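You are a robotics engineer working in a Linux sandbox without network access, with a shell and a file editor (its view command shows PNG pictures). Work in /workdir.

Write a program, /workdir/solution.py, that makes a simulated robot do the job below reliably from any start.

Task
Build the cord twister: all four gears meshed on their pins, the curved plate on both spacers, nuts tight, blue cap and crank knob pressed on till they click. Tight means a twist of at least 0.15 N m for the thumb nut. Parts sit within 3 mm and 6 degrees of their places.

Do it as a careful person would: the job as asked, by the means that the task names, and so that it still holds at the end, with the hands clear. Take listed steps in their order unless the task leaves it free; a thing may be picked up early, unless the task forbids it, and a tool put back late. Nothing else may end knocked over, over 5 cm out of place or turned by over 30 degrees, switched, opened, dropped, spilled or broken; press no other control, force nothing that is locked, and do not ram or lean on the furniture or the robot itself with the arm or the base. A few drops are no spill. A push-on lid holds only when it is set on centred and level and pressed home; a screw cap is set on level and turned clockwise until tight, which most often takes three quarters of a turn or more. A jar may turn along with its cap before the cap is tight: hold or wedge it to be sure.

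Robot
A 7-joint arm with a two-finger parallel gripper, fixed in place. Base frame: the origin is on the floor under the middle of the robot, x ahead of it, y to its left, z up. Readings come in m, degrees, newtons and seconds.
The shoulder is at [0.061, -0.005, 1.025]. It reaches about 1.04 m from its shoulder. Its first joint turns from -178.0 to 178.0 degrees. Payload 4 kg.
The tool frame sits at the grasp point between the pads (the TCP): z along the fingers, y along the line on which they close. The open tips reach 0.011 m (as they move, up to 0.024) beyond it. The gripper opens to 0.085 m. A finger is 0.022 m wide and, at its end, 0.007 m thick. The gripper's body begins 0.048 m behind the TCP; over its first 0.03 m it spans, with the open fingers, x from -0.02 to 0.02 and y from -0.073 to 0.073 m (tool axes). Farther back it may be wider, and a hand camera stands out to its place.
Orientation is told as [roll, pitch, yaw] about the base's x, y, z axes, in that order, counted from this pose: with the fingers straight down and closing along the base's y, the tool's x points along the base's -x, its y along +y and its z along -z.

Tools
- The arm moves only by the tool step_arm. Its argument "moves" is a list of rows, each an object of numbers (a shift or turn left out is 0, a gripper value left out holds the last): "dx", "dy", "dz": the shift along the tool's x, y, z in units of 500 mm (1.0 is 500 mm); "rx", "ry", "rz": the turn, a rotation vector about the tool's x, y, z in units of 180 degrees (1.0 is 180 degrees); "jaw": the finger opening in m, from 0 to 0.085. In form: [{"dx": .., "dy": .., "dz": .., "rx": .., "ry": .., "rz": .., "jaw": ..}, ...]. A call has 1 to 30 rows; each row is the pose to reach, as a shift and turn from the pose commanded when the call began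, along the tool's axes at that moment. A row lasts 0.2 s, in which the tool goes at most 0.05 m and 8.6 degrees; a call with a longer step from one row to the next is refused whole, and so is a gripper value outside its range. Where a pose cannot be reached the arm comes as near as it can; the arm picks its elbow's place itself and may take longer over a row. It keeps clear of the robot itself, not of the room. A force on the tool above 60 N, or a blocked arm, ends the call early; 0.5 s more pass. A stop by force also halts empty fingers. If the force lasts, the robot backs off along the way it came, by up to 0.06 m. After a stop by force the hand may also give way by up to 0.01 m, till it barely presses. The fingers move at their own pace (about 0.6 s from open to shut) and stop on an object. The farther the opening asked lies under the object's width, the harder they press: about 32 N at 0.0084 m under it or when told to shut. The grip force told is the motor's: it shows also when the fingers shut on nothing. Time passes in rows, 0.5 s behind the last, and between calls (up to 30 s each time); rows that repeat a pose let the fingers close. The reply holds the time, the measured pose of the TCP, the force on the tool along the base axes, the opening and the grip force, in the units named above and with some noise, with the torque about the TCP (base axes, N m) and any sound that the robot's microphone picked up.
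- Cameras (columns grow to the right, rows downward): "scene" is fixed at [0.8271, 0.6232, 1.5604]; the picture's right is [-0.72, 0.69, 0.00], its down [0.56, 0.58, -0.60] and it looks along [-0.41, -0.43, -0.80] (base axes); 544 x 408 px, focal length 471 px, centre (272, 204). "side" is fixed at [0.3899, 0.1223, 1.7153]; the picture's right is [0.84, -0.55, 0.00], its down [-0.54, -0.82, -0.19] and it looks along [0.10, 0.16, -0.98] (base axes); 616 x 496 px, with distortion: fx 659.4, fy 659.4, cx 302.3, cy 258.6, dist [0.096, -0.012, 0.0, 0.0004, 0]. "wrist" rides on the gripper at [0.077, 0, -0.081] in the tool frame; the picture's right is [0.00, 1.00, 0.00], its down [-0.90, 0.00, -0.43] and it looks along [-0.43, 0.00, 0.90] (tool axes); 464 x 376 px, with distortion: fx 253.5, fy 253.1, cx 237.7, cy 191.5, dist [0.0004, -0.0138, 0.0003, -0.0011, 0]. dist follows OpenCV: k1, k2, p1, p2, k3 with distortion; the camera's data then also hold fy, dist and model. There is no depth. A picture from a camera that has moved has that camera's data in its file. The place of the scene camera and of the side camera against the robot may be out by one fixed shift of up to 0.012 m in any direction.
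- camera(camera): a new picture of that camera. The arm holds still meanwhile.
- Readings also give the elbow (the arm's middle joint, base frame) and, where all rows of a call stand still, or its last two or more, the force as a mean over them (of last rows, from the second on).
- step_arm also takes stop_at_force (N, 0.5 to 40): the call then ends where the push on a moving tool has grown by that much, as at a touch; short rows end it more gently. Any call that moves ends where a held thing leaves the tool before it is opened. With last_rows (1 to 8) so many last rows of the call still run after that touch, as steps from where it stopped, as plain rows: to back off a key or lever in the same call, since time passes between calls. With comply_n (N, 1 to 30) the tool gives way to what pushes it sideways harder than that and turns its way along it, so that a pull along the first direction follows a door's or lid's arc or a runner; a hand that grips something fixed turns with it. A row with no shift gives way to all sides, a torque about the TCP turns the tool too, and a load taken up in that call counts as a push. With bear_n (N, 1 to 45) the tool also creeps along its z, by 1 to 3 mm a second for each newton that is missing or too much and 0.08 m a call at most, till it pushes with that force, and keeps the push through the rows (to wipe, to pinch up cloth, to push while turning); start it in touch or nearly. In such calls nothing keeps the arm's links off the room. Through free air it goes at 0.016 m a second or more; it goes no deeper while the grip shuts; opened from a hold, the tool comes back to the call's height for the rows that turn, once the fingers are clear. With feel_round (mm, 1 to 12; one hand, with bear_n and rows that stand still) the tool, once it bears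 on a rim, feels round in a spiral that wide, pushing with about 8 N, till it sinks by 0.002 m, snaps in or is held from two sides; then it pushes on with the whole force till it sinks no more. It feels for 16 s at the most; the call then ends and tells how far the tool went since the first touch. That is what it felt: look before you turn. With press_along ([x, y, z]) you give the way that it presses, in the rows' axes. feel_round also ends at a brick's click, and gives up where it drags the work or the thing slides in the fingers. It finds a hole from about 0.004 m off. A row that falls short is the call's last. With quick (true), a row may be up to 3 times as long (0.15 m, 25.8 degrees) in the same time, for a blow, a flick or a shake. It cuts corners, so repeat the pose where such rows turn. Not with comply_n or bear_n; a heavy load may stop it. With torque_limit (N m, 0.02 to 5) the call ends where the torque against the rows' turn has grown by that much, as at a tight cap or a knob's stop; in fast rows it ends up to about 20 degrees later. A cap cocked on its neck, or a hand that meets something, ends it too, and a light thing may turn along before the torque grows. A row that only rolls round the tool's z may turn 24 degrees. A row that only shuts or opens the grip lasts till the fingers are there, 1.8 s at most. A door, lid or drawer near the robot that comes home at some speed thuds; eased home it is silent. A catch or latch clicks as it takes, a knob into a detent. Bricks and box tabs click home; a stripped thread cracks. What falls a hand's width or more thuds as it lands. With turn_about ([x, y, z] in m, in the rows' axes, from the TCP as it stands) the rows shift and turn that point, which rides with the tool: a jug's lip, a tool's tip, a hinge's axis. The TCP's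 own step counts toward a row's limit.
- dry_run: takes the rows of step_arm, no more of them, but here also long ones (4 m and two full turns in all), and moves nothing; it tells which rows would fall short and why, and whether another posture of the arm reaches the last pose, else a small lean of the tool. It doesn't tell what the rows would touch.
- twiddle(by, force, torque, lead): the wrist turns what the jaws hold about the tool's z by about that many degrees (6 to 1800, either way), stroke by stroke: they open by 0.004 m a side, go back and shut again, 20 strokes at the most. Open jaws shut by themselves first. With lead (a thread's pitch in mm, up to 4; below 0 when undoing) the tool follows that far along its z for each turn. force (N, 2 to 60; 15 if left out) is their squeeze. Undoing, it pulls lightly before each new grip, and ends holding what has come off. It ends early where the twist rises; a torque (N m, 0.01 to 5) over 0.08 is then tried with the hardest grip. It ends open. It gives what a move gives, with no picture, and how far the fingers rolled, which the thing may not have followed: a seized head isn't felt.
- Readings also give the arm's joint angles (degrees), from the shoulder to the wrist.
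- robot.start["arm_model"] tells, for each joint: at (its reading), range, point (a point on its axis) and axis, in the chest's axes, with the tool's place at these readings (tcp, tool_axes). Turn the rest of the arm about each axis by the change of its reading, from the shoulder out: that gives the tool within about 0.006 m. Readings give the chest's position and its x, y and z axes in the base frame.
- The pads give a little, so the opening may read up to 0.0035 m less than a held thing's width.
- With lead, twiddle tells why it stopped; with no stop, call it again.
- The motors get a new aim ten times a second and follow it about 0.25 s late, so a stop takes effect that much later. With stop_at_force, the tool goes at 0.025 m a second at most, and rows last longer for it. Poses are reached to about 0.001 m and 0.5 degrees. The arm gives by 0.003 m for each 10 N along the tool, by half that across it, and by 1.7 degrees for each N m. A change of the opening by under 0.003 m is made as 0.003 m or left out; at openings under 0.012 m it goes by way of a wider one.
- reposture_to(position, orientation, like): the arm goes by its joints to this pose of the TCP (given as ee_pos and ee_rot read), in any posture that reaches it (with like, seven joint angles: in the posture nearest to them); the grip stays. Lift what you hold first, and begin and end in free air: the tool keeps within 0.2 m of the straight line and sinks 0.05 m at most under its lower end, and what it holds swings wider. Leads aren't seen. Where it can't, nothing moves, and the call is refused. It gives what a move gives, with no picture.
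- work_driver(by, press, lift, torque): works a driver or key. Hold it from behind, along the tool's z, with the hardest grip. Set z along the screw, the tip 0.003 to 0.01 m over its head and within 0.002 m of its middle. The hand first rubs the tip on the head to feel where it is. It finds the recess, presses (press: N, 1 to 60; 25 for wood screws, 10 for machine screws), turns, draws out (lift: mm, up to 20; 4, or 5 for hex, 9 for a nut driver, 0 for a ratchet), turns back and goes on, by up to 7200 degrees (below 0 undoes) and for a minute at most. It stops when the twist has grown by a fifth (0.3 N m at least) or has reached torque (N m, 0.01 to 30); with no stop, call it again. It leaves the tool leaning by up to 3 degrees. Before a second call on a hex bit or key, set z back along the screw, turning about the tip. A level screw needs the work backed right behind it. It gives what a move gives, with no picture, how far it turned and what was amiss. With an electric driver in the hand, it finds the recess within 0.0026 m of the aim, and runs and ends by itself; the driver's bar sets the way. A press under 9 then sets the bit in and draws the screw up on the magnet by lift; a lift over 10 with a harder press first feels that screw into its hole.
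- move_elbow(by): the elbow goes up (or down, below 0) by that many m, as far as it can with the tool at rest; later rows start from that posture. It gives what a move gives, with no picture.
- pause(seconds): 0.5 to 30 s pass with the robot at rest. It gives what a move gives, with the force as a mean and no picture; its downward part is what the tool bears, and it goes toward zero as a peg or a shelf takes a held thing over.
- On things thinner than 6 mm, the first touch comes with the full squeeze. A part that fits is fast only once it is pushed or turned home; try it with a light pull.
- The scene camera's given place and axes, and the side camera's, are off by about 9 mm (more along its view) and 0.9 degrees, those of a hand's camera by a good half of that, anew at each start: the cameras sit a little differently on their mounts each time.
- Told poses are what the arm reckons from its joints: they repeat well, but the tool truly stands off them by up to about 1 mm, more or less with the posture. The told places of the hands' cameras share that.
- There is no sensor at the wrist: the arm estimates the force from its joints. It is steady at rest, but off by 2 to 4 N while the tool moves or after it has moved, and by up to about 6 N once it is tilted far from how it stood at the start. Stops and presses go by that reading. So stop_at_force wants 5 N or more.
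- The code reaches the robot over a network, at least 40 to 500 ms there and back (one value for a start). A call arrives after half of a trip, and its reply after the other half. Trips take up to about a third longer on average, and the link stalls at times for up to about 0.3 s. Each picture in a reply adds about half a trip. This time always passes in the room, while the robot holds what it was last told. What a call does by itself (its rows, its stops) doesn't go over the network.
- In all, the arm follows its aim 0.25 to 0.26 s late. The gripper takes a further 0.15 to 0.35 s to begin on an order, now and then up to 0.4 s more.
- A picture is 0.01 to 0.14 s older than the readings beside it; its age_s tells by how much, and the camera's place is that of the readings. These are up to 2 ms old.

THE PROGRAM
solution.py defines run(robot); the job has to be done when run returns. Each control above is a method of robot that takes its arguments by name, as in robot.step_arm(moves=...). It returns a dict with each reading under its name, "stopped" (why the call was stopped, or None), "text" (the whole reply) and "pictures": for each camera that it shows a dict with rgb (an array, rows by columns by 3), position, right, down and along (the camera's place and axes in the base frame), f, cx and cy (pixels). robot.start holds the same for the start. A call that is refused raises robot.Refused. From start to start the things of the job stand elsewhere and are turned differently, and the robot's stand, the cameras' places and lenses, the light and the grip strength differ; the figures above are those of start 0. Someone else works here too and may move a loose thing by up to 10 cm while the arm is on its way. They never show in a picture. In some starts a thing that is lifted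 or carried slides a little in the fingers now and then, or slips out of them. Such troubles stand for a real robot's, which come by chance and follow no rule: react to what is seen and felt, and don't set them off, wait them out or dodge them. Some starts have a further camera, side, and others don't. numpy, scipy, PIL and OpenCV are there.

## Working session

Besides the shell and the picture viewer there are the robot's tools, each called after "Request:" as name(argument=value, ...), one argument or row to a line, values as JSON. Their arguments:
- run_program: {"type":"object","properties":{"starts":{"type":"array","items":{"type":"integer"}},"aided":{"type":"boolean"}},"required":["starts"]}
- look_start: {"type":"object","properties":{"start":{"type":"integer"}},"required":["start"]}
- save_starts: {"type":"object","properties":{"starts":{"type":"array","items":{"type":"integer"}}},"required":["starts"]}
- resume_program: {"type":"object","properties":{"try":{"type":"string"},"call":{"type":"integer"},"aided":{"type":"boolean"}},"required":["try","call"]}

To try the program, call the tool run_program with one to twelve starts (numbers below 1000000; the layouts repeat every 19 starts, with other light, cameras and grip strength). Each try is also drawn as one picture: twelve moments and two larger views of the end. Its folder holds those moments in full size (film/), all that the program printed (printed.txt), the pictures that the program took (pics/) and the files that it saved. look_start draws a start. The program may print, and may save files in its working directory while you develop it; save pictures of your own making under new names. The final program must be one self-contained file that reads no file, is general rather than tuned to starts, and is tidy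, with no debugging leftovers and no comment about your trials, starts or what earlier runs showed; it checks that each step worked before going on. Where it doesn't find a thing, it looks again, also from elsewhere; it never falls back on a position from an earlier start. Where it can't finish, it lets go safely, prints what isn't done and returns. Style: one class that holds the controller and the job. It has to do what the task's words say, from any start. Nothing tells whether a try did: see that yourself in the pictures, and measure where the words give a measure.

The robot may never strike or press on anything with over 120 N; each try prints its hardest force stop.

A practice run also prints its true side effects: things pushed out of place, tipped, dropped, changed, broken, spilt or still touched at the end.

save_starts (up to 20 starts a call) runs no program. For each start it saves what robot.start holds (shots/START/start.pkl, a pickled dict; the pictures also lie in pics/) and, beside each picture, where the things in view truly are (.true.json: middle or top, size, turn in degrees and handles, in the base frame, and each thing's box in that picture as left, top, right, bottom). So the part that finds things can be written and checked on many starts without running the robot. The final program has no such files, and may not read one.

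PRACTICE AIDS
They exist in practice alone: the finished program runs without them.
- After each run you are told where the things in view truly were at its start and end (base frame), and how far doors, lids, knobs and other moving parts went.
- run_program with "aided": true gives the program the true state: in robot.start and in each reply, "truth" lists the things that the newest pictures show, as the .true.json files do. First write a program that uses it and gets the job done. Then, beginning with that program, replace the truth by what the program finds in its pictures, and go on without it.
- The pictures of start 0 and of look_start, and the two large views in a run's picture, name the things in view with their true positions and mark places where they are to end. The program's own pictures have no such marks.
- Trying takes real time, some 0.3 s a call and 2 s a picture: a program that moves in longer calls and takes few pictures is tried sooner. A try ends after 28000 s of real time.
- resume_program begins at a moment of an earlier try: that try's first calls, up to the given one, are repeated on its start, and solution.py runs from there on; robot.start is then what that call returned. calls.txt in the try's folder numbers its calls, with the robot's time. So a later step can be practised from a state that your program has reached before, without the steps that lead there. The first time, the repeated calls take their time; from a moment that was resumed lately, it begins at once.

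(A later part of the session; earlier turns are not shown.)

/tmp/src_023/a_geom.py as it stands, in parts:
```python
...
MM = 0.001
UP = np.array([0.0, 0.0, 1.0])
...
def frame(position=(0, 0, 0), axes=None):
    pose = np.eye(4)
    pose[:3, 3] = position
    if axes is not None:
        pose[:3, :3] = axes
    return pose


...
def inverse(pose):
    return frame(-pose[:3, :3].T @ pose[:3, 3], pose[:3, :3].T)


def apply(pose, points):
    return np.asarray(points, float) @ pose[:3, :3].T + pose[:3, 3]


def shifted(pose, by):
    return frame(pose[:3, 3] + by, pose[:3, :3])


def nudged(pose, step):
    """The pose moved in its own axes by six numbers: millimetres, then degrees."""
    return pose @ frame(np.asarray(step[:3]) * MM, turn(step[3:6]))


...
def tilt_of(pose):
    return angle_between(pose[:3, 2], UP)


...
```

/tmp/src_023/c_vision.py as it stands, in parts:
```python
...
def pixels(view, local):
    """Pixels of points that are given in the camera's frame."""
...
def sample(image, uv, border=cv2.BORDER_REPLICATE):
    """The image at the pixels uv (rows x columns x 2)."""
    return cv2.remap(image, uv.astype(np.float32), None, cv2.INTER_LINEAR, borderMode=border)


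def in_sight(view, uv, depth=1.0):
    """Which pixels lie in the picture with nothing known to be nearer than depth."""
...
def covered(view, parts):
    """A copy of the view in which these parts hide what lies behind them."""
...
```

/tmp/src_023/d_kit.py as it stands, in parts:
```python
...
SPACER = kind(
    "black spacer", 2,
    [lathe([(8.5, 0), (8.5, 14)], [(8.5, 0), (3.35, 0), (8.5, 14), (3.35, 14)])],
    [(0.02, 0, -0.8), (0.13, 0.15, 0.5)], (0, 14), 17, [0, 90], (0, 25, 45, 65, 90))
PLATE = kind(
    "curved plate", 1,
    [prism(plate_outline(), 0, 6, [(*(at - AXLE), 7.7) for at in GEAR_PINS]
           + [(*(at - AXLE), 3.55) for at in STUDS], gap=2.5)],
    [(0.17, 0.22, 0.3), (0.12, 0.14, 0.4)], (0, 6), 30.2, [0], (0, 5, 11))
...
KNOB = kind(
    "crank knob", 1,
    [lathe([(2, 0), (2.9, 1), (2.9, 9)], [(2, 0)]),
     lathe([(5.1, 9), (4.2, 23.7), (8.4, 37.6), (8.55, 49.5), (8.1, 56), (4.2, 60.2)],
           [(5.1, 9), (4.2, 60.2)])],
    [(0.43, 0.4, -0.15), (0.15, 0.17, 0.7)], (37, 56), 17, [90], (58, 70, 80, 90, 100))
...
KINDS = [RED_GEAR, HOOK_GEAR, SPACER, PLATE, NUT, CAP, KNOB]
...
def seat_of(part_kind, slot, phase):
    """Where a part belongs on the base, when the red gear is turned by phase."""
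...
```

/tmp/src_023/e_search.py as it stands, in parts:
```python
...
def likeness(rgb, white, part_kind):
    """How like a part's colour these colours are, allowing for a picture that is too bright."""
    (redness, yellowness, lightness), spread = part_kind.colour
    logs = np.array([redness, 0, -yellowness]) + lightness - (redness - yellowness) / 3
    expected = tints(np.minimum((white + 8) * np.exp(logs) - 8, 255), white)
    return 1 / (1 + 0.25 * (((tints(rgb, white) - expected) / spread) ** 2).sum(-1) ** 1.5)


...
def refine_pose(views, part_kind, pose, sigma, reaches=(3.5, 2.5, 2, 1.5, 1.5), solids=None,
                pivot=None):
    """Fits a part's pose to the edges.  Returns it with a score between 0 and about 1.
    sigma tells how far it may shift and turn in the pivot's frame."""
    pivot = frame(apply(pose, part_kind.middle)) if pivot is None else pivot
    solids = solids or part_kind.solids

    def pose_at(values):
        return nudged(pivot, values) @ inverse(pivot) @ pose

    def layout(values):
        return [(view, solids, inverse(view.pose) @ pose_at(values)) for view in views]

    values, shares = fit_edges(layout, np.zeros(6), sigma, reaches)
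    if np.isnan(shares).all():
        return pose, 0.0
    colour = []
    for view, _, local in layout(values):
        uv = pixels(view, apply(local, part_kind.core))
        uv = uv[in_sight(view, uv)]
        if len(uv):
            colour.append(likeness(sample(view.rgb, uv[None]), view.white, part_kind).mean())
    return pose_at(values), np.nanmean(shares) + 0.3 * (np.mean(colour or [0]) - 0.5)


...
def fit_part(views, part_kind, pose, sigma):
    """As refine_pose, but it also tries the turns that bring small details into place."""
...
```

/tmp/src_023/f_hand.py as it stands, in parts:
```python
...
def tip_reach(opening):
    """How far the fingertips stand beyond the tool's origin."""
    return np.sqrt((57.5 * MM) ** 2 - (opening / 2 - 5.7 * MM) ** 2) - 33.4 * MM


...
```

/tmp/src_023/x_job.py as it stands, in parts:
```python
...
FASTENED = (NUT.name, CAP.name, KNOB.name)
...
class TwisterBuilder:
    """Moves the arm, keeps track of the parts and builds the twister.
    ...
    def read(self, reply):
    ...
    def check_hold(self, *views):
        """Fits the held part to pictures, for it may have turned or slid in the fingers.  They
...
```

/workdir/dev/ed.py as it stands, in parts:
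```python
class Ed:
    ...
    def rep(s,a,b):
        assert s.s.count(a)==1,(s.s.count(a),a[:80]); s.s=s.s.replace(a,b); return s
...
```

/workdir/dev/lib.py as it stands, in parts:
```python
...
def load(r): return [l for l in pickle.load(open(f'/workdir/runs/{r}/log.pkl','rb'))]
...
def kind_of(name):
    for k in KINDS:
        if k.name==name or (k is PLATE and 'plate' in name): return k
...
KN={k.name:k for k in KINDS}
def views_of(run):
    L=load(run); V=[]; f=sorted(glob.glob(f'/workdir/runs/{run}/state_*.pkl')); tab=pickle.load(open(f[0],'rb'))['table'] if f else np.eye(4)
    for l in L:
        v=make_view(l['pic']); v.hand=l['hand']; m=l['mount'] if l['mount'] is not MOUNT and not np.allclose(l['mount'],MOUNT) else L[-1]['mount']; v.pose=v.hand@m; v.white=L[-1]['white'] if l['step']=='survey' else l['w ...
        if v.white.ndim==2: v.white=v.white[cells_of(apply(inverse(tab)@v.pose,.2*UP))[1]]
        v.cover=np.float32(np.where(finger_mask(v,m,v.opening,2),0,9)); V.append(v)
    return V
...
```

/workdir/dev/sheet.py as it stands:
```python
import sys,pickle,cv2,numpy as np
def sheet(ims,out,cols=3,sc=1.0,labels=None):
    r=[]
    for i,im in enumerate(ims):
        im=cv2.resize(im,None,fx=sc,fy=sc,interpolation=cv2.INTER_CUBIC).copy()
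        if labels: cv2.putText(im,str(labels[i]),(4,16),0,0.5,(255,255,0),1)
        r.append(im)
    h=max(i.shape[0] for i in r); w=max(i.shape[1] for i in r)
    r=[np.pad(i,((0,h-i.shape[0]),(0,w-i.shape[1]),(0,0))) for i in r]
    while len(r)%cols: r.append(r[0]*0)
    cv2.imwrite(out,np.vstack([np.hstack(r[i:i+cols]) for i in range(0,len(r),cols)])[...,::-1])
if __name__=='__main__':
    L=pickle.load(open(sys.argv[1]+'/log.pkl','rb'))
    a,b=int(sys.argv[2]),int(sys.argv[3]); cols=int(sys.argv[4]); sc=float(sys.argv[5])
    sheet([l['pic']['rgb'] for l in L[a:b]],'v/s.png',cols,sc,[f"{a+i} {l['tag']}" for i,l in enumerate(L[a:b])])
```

```bash
cd /workdir && export OMP_NUM_THREADS=1 && cat > dev/s1.py <<'E'
exec(open('/workdir/dev/lib.py').read())
STEPS=[(k,s) for k in KINDS for s in range(k.count)]
def seen(views,K,slot,base,phase,fitted):
    seat_=base@seat_of(K,slot,phase)
    others=[Record(kind=KN[n],pose=base@seat_of(KN[n],s,phase)) for n,s in fitted if KN[n] is not K]
    views=[covered(v,others) for v in views]
    pose,score=max((fit_part(views,K,shifted(seat_,h*MM*UP),(1,1,2,4,4,10)) for h in (0,2,4,6,8)),key=lambda f:f[1])
    col=[]
    for v in views:
        loc=apply(inverse(v.pose)@pose,K.core); uv=pixels(v,loc); uv=uv[in_sight(v,uv)]
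        if len(uv): col.append(likeness(sample(v.rgb,uv[None]),v.white,K).mean())
    return score,np.mean(col),(inverse(seat_)@pose)[:3,3]/MM
for run in sys.argv[1:]:
    V=views_of(run); G=[i for i,v in enumerate(V) if 'found' in v.l and v.l['tag']=='close_views' and V[i-1].l['tag']=='close_views' and v.l['fitted'] and v.l['found'][0]==v.l['fitted'][-1][0] and np.linalg.norm(v.l['found'][1][:3,3]-v.l['base'][:3,3])<.09]
    out=[]
    last={len(V[i].l['fitted']):i for i in G}
    for n,i in last.items():
        l=V[i].l; W=V[i-2:i+1]; base=V[min(i+1,len(V)-1)].l['base']
        if n==11: s=seen(W,KNOB,0,base,l['phase'],l['fitted']); out.append('KNOB+ %.2f c%.2f'%s[:2])
        elif n>=4:
            K,slot=STEPS[n]; s=seen(W,K,slot,base,l['phase'],l['fitted']); out.append('%s- %.2f c%.2f/%.0f'%(K.name[-4:],*s[:2],np.hypot(*s[2][:2])))
    print(run[-3:],' | '.join(out),flush=True)
E
R=($(ls runs | grep -E "^(017|023)_")); python3 dev/s1.py ${R[@]:0:12} > /tmp/s1a & python3 dev/s1.py ${R[@]:12} > /tmp/s1b; wait; cat /tmp/s1a /tmp/s1b
```

```text
209 acer- 0.12 c0.30/1 | acer- 0.11 c0.14/1 | late- 0.17 c0.14/0 |  nut- 0.05 c0.14/2 |  nut- 0.08 c0.18/1 |  cap- 0.15 cnan/1 | knob- 0.05 cnan/0 | KNOB+ 0.52 cnan
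212 acer- 0.09 c0.33/1 | acer- 0.08 c0.19/1 | late- 0.13 c0.11/0 |  nut- 0.05 c0.11/1 |  nut- 0.07 c0.22/1 |  cap- 0.13 cnan/1 | knob- 0.06 cnan/4 | KNOB+ 0.51 cnan
214 acer- 0.16 c0.37/1 | acer- 0.07 c0.15/0 | late- 0.10 c0.11/1 |  nut- 0.03 c0.19/1 |  nut- 0.10 c0.09/1 |  cap- 0.12 cnan/2 | knob- 0.27 c0.71/1 | KNOB+ 0.65 c0.71
216 acer- 0.08 c0.13/1 | acer- 0.13 c0.18/1 | late- 0.17 c0.19/0 |  nut- 0.12 c0.29/1 |  nut- 0.21 c0.09/1 |  cap- 0.12 cnan/2 | knob- 0.35 c0.96/3 | KNOB+ 0.74 c0.82
218 acer- 0.12 c0.31/1 | acer- 0.09 c0.14/1 | late- 0.16 c0.16/0 |  nut- 0.06 c0.11/2 |  nut- 0.05 c0.08/0 |  cap- 0.08 cnan/2 | knob- 0.22 c0.63/3 | KNOB+ 0.69 c0.76
219 acer- 0.13 c0.36/1 | acer- 0.11 c0.12/0 | late- 0.13 c0.10/0 |  nut- 0.07 c0.14/1 |  nut- 0.07 c0.08/1 |  cap- 0.11 cnan/0 | knob- 0.07 cnan/0 | KNOB+ 0.50 cnan
220 acer- 0.06 c0.18/1 | acer- 0.16 c0.31/0 | late- 0.14 c0.06/1 |  nut- 0.09 c0.30/2 |  nut- 0.22 c0.33/0 |  cap- 0.11 cnan/1 | knob- 0.29 c0.76/3 | KNOB+ 0.64 c0.61
221 acer- 0.14 c0.33/1 | acer- 0.13 c0.15/1 | late- 0.16 c0.14/0 |  nut- 0.09 c0.11/1 |  nut- 0.05 c0.09/0 |  cap- 0.13 cnan/2 | knob- 0.28 c0.70/0 | KNOB+ 0.66 c0.77
222 acer- 0.12 c0.19/1 | acer- 0.16 c0.22/1 | late- 0.18 c0.13/1 |  nut- 0.09 c0.28/3 |  nut- 0.36 c0.60/1 |  cap- 0.11 cnan/2 | knob- 0.28 c0.78/0 | KNOB+ 0.62 c0.44
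223 acer- 0.08 c0.31/0 | acer- 0.06 c0.18/1 | late- 0.12 c0.13/0 |  nut- 0.11 c0.35/1 |  nut- 0.08 c0.20/1 |  cap- 0.12 cnan/2 | knob- 0.27 c0.76/4 | KNOB+ 0.72 c0.83
224 acer- 0.11 c0.22/0 | acer- 0.17 c0.37/2 | late- 0.19 c0.11/0 |  nut- 0.10 c0.29/1 |  nut- 0.36 c0.51/2 |  cap- 0.18 cnan/2 | knob- 0.24 c0.55/0 | KNOB+ 0.74 c0.84
226 acer- 0.04 c0.18/0 | acer- 0.11 c0.16/0 | late- 0.14 c0.15/0 |  nut- 0.09 c0.26/2 |  nut- 0.27 c0.49/1 |  cap- 0.10 cnan/2 | knob- 0.30 c0.92/3 | KNOB+ 0.61 c0.50
228 acer- 0.16 c0.41/0 | acer- 0.08 c0.16/1 | late- 0.12 c0.11/0 |  nut- 0.05 c0.10/1 |  nut- 0.04 c0.15/1 |  cap- 0.11 cnan/2 | knob- 0.05 cnan/0 | KNOB+ 0.42 cnan
229 acer- 0.11 c0.29/1 | acer- 0.09 c0.17/1 | late- 0.15 c0.14/0 |  nut- 0.05 c0.11/0 |  nut- 0.07 c0.20/1 |  cap- 0.09 cnan/0 | knob- 0.05 cnan/3 | KNOB+ 0.53 cnan
230 acer- 0.11 c0.36/1 | acer- 0.09 c0.18/1 | late- 0.11 c0.11/0 |  nut- 0.05 c0.11/1 |  nut- 0.05 c0.17/1 |  cap- 0.12 cnan/2 | knob- 0.03 cnan/0 | KNOB+ 0.47 cnan
231 acer- 0.13 c0.34/0 | acer- 0.13 c0.17/0 | late- 0.12 c0.10/0 |  nut- 0.05 c0.15/1 |  nut- 0.09 c0.20/0 |  cap- 0.15 cnan/2 | knob- 0.09 cnan/0 | KNOB+ 0.49 cnan
232 acer- 0.16 c0.34/1 | acer- 0.12 c0.18/1 | late- 0.16 c0.13/1 |  nut- 0.05 c0.11/1 |  nut- 0.06 c0.16/1 |  cap- 0.15 cnan/2 | knob- 0.07 cnan/0 | KNOB+ 0.51 cnan
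233 acer- 0.19 c0.32/0 | acer- 0.09 c0.10/0 | late- 0.12 c0.07/0 |  nut- 0.04 c0.15/1 |  nut- 0.12 c0.08/1 |  cap- 0.14 cnan/2 | knob- 0.09 cnan/0 | KNOB+ 0.64 c0.50
234 acer- 0.10 c0.35/1 | acer- 0.10 c0.14/1 | late- 0.11 c0.12/0 |  nut- 0.05 c0.13/1 |  nut- 0.09 c0.22/1 |  cap- 0.11 cnan/1 | knob- 0.07 cnan/0 | KNOB+ 0.48 cnan
235 acer- 0.04 c0.15/1 | acer- 0.14 c0.16/2 | late- 0.17 c0.21/0 |  nut- 0.09 c0.32/1 |  nut- 0.07 c0.10/1 |  cap- 0.11 cnan/2 | knob- 0.17 c0.44/1 | KNOB+ 0.60 c0.72
236 acer- 0.13 c0.31/1 | acer- 0.09 c0.12/0 | late- 0.15 c0.12/1 |  nut- 0.06 c0.17/2 |  nut- 0.09 c0.11/1 |  cap- 0.12 cnan/0 | knob- 0.11 cnan/3 | KNOB+ 0.50 cnan
238 acer- 0.13 c0.32/0 | acer- 0.11 c0.13/1 | late- 0.16 c0.17/0 |  nut- 0.06 c0.12/1 |  nut- 0.08 c0.19/1 |  cap- 0.13 cnan/1 | knob- 0.29 c0.58/0 | KNOB+ 0.48 cnan
241 acer- 0.08 c0.18/0 | acer- 0.11 c0.22/1 | late- 0.17 c0.15/1 |  nut- 0.07 c0.28/2 |  nut- 0.31 c0.57/0 |  cap- 0.08 cnan/2 | knob- 0.23 c0.66/0 | KNOB+ 0.66 c0.64
244 acer- 0.13 c0.34/1 | acer- 0.08 c0.18/1 | late- 0.10 c0.08/0 |  nut- 0.04 c0.11/0 |  nut- 0.05 c0.19/0 |  cap- 0.08 cnan/3 | knob- 0.08 cnan/1 | KNOB+ 0.76 c0.93
numpy/_core/fromnumeric.py:3860: RuntimeWarning: Mean of empty slice.
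  return _methods._mean(a, axis=axis, dtype=dtype,
numpy/_core/_methods.py:144: RuntimeWarning: invalid value encountered in scalar divide
  ret = ret.dtype.type(ret / rcount)
numpy/_core/fromnumeric.py:3860: RuntimeWarning: Mean of empty slice.
  return _methods._mean(a, axis=axis, dtype=dtype,
numpy/_core/_methods.py:144: RuntimeWarning: invalid value encountered in scalar divide
  ret = ret.dtype.type(ret / rcount)
```

```bash
cd /workdir && export OMP_NUM_THREADS=1 && cat > dev/h3.py <<'E'
exec(open('/workdir/dev/lib.py').read())
exec(compile(open('/workdir/src/x_job.py').read(),'x','exec'))
import warnings; warnings.simplefilter('ignore')
tag=sys.argv[1]; R=[]
for run in sys.argv[2:]:
    V=views_of(run)
    for i,v in enumerate(V):
        l=v.l
        if not l['held'] or 'found' not in l or l['tag'] not in('start_on','set_down'): continue
        K=KN[l['held'][0]]; W=[V[i-1],v] if V[i-1].l['tag']=='start_on' and 'found' not in V[i-1].l and l['tag']=='start_on' else [v]
        T=[t for t in l['truth'] if 'centre' in t and kind_of(t['name']) is K]
        if not T: continue
        for mode in ('real','drop','x','tip'):
            b=TwisterBuilder.__new__(TwisterBuilder); b.base=l['base']; b.phase=l['phase']; b.fitted=[Record(kind=KN[n],slot=s) for n,s in l['fitted']]
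            hold=l['held'][1].copy(); w=l['held'][2]
            if mode!='real' and (K.name not in FASTENED or l['tag']!='start_on'): continue
            if mode=='drop': hold=inverse(v.hand)@shifted(v.hand@hold,.004*UP)
            if mode=='x': hold=frame([.003,0,0])@hold
            if mode=='tip': p=frame((tip_reach(w)-.006)*UP); hold=nudged(p,[0,0,0,0,8,0])@inverse(p)@hold
            b.held=Record(kind=K,hold=hold,width=w); far=b.check_hold(*W); P=v.hand@b.held.hold
            c=apply(P,[0,.0254,.003] if K is PLATE else [0,0,K.top/2]); t=min(T,key=lambda t:np.linalg.norm(c-t['centre'])); er=(c-t['centre'])*1e3
            R.append((run,i,K.name,l['tag'],mode,np.hypot(*er[:2]),abs(er[2]),abs(tilt_of(P)-t['tilt']) if K is not SPACER else 0,far*1e3))
pickle.dump(R,open('/tmp/h3_%s.pkl'%tag,'wb'))
E
cat > dev/h3s.py <<'E'
import sys,pickle,glob,numpy as np
np.set_printoptions(precision=1,suppress=True)
D={t:sum((pickle.load(open(f,'rb')) for f in sorted(glob.glob('/tmp/h3_%s[ab].pkl'%t))),[]) for t in sys.argv[1:]}
for key in sorted({(r[2],r[4]) for r in D[sys.argv[1]]}):
    for t,R in D.items():
        v=np.array([r[5:] for r in R if (r[2],r[4])==key]); print('%-16s %-5s %-4s n%3d'%(*key,t,len(v)),*[n+str(np.percentile(v[:,j],[50,90,100])) for j,n in enumerate(('xy',' z',' tilt',' far'))])
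E
R=($(ls runs | grep -E "^023_")); time (python3 dev/h3.py olda ${R[@]:0:6} & python3 dev/h3.py oldb ${R[@]:6}; wait)
python3 - <<'E'
exec(open('/workdir/dev/ed.py').read())
with Ed('src/e_search.py') as e:
    e.rep('''        uv = pixels(view, apply(local, part_kind.core))
        uv = uv[in_sight(view, uv)]
''','''        core = apply(local, part_kind.core)
        uv = pixels(view, core)
        uv = uv[in_sight(view, uv, core[:, 2])]
''')
E
python3 dev/h3.py newa ${R[@]:0:6} & python3 dev/h3.py newb ${R[@]:6}; wait; python3 dev/h3s.py old new
```

```text
big red gear     real  old  n 12 xy[0.4 0.8 1.3]  z[0.4 0.7 0.8]  tilt[0.3 0.5 0.5]  far[0.8 0.9 2.4]
big red gear     real  new  n 12 xy[0.4 0.8 1.3]  z[0.4 0.7 0.8]  tilt[0.3 0.5 0.5]  far[0.8 0.9 2.4]
black spacer     real  old  n 25 xy[0.6 1.  1.2]  z[0.3 0.9 1.1]  tilt[0. 0. 0.]  far[0.4 0.7 4.3]
black spacer     real  new  n 25 xy[0.6 1.  1.2]  z[0.3 0.9 1.1]  tilt[0. 0. 0.]  far[0.4 0.7 4.3]
blue hub cap     drop  old  n 12 xy[0.7 3.2 4.1]  z[0.6 2.5 2.6]  tilt[ 0.8 26.5 29.7]  far[4.5 8.4 8.9]
blue hub cap     drop  new  n 12 xy[0.7 2.1 4.1]  z[0.8 2.6 2.6]  tilt[ 0.6  2.9 29.7]  far[4.4 5.5 8.9]
blue hub cap     real  old  n 13 xy[0.5 0.9 1.7]  z[0.7 1.1 1.3]  tilt[0.5 0.9 2.3]  far[0.5 0.7 1.7]
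blue hub cap     real  new  n 13 xy[0.5 0.9 1.7]  z[0.7 1.1 1.3]  tilt[0.5 0.9 2.3]  far[0.5 0.7 1.7]
blue hub cap     tip   old  n 12 xy[0.6 1.3 1.5]  z[0.7 1.3 1.8]  tilt[0.6 1.  2.8]  far[2.2 3.2 3.3]
blue hub cap     tip   new  n 12 xy[0.6 1.3 1.5]  z[0.7 1.3 1.8]  tilt[0.6 1.  2.8]  far[2.2 3.2 3.3]
blue hub cap     x     old  n 12 xy[0.5 1.2 1.8]  z[0.5 1.4 1.8]  tilt[0.5 1.  5.1]  far[3.4 3.8 5.2]
blue hub cap     x     new  n 12 xy[0.5 1.2 1.8]  z[0.5 1.4 1.8]  tilt[0.5 1.  5.1]  far[3.4 3.8 5.2]
crank knob       drop  old  n 15 xy[1.  1.6 3.2]  z[0.4 0.9 1.1]  tilt[ 1.5  5.  10.6]  far[ 4.9  5.9 10.2]
crank knob       drop  new  n 15 xy[1.  1.6 3.2]  z[0.4 0.9 1.1]  tilt[ 1.5  5.  10.6]  far[ 4.9  5.9 10.2]
crank knob       real  old  n 24 xy[1.  1.8 3.3]  z[0.5 1.2 1.4]  tilt[0.7 4.2 5.9]  far[0.8 3.7 8.2]
crank knob       real  new  n 24 xy[1.  1.8 3.3]  z[0.5 1.2 1.4]  tilt[0.7 4.2 5.9]  far[0.8 3.7 8.2]
crank knob       tip   old  n 15 xy[2.8 3.3 3.4]  z[0.4 1.1 1.1]  tilt[7.2 8.8 9.6]  far[ 1.6  9.1 10.8]
crank knob       tip   new  n 15 xy[2.8 3.3 3.4]  z[0.4 1.1 1.1]  tilt[7.2 8.8 9.6]  far[ 1.6  9.1 10.8]
crank knob       x     old  n 15 xy[2.2 3.3 5.1]  z[0.4 1.1 1.2]  tilt[ 2.7 11.8 12.4]  far[ 4.   9.6 11.4]
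crank knob       x     new  n 15 xy[2.2 3.3 5.1]  z[0.4 1.1 1.2]  tilt[ 2.7 11.8 12.4]  far[ 4.   9.6 11.4]
curved plate     real  old  n 12 xy[0.5 0.9 1. ]  z[0.5 0.8 0.9]  tilt[0.3 0.9 1. ]  far[1.2 3.1 4.1]
curved plate     real  new  n 12 xy[0.5 0.9 1. ]  z[0.5 0.8 0.9]  tilt[0.3 0.9 1. ]  far[1.2 3.2 4.1]
thumb nut        drop  old  n 24 xy[0.6 1.1 2.2]  z[0.4 1.8 4.4]  tilt[2.1 3.  3.2]  far[4.5 5.6 6.9]
thumb nut        drop  new  n 24 xy[0.6 1.1 1.7]  z[0.4 1.4 2. ]  tilt[2.1 3.1 4.4]  far[4.5 5.6 5.8]
thumb nut        real  old  n 27 xy[0.6 1.1 1.4]  z[0.5 1.  1.2]  tilt[0.6 1.4 1.7]  far[0.5 0.9 1.2]
thumb nut        real  new  n 27 xy[0.6 1.1 1.4]  z[0.5 1.  1.2]  tilt[0.6 1.4 1.7]  far[0.5 0.9 1.2]
thumb nut        tip   old  n 24 xy[0.7 1.2 1.5]  z[0.8 1.6 2.2]  tilt[3.4 4.5 6.1]  far[1.3 3.5 5.1]
thumb nut        tip   new  n 24 xy[0.6 1.2 1.5]  z[0.8 1.2 2.2]  tilt[3.5 4.5 6.1]  far[1.3 3.3 5.1]
thumb nut        x     old  n 24 xy[0.7 1.2 2.2]  z[0.6 1.2 1.4]  tilt[1.2 2.8 3. ]  far[3.3 3.9 4.3]
thumb nut        x     new  n 24 xy[0.6 1.  1.5]  z[0.6 1.2 1.4]  tilt[1.  2.5 3. ]  far[3.3 3.9 4.3]
white hook gear  real  old  n 36 xy[0.5 1.  1.5]  z[0.5 1.6 2.3]  tilt[0.5 1.7 3.2]  far[0.7 1.4 2. ]
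white hook gear  real  new  n 36 xy[0.5 1.  1.5]  z[0.5 1.6 2.3]  tilt[0.5 1.2 2.1]  far[0.7 1.1 1.6]
real	0m44.824s
user	1m24.002s
sys	0m2.375s
```

```bash
cd /workdir; ls; ls src dev; wc -l src/*.py; cat dev/mk.sh; ls runs 2>/dev/null | tail -5
```

```text
__pycache__
dev
mont.py
pics
runs
shots
solution.py
src
start0
tr.py
v
dev:
cal_0.npz
cal_1.npz
cal_10.npz
cal_11.npz
cal_12.npz
cal_13.npz
cal_14.npz
cal_15.npz
cal_16.npz
cal_17.npz
cal_18.npz
cal_2.npz
cal_3.npz
cal_4.npz
cal_5.npz
cal_6.npz
cal_7.npz
cal_8.npz
cal_9.npz
col_0.npz
col_1.npz
col_10.npz
col_11.npz
col_12.npz
col_13.npz
col_14.npz
col_15.npz
col_16.npz
col_17.npz
col_18.npz
col_2.npz
col_3.npz
col_4.npz
col_5.npz
col_6.npz
col_7.npz
col_8.npz
col_9.npz
core0.py
crop1.py
d1.py
d2.py
d3.py
det_0.pkl
det_1.pkl
det_10.pkl
det_11.pkl
det_12.pkl
det_13.pkl
det_14.pkl
det_15.pkl
det_16.pkl
det_17.pkl
det_18.pkl
det_2.pkl
det_3.pkl
det_4.pkl
det_5.pkl
det_6.pkl
det_7.pkl
det_8.pkl
det_9.pkl
ed.py
exp_knob.py
fake.py
fk1.py
h1.py
h2.py
h3.py
h3s.py
hl.sh
holds.pkl
k1.py
k2.py
k3.py
k4.py
k5.py
k6.py
lg.sh
lib.py
loc_011_start1.pkl
loc_011_start12.pkl
loc_011_start3.pkl
loc_011_start5.pkl
loc_012_start114.pkl
loc_012_start122.pkl
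loc_012_start123.pkl
loc_012_start125.pkl
loc_012_start127.pkl
m1.py
m2.py
m3.py
map_0.npz
map_1.npz
map_10.npz
map_11.npz
map_12.npz
map_13.npz
map_14.npz
map_15.npz
map_16.npz
map_17.npz
map_18.npz
map_2.npz
map_3.npz
map_4.npz
map_5.npz
map_6.npz
map_7.npz
map_8.npz
map_9.npz
mk.sh
o1.py
pv.py
s1.py
s2.py
s3.py
scene_012_start114_100.pkl
scene_012_start114_168.pkl
scene_012_start115_132.pkl
scene_012_start122_121.pkl
scene_012_start122_157.pkl
scene_012_start123_117.pkl
scene_013_start0_20.pkl
scene_013_start114_20.pkl
scene_013_start122_20.pkl
scene_013_start122_37.pkl
scene_013_start133_20.pkl
scene_013_start141_20.pkl
scene_013_start141_37.pkl
scene_013_start152_20.pkl
scene_013_start152_36.pkl
scene_013_start160_20.pkl
scene_013_start160_37.pkl
scene_013_start8_20.pkl
scene_013_start8_37.pkl
scene_015_start152_20.pkl
scene_015_start152_36.pkl
scene_015_start152_52.pkl
scene_015_start152_68.pkl
sheet.py
t1.py
t10.py
t11.py
t2.py
t3.py
t4.py
t5.py
t6.py
t7.py
t8.py
t9.py
u1.py
u10.py
u11.py
u12.py
u13.py
u14.py
u2.py
u3.py
u4.py
u5.py
u6.py
u7.py
u8.py
u9.py
w1.py
w2.py
w3.py
wrap.py
x0.npy
x1.npy
x_005_start1.npy
x_005_start13.npy
x_005_start15.npy
x_005_start17.npy
x_005_start18.npy
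x_005_start5.npy

src:
a_geom.py
b_shape.py
c_vision.py
d_kit.py
e_search.py
f_hand.py
g_board.py
h_relief.py
i_spots.py
j_plan.py
x_job.py
    96 src/a_geom.py
   124 src/b_shape.py
   120 src/c_vision.py
   124 src/d_kit.py
   144 src/e_search.py
   132 src/f_hand.py
    36 src/g_board.py
   191 src/h_relief.py
   141 src/i_spots.py
   305 src/j_plan.py
   776 src/x_job.py
  2189 total
#!/bin/bash
# mk.sh final | mk.sh SKIP [resume files]
cd /workdir
cat src/*.py > solution.py
if [ "$1" != final ]; then cat dev/wrap.py >> solution.py; echo "SKIP_TWIDDLE=$1" >> solution.py; shift; python3 -c "import sys;print('RESUME=',['/workdir/runs/'+a for a in sys.argv[1:]])" "$@" >> solution.py; fi
python3 -m py_compile solution.py && wc -l solution.py; python3 -m pyflakes solution.py 2>/dev/null | head
023_start236
023_start238
023_start241
023_start244
doc_start209
```

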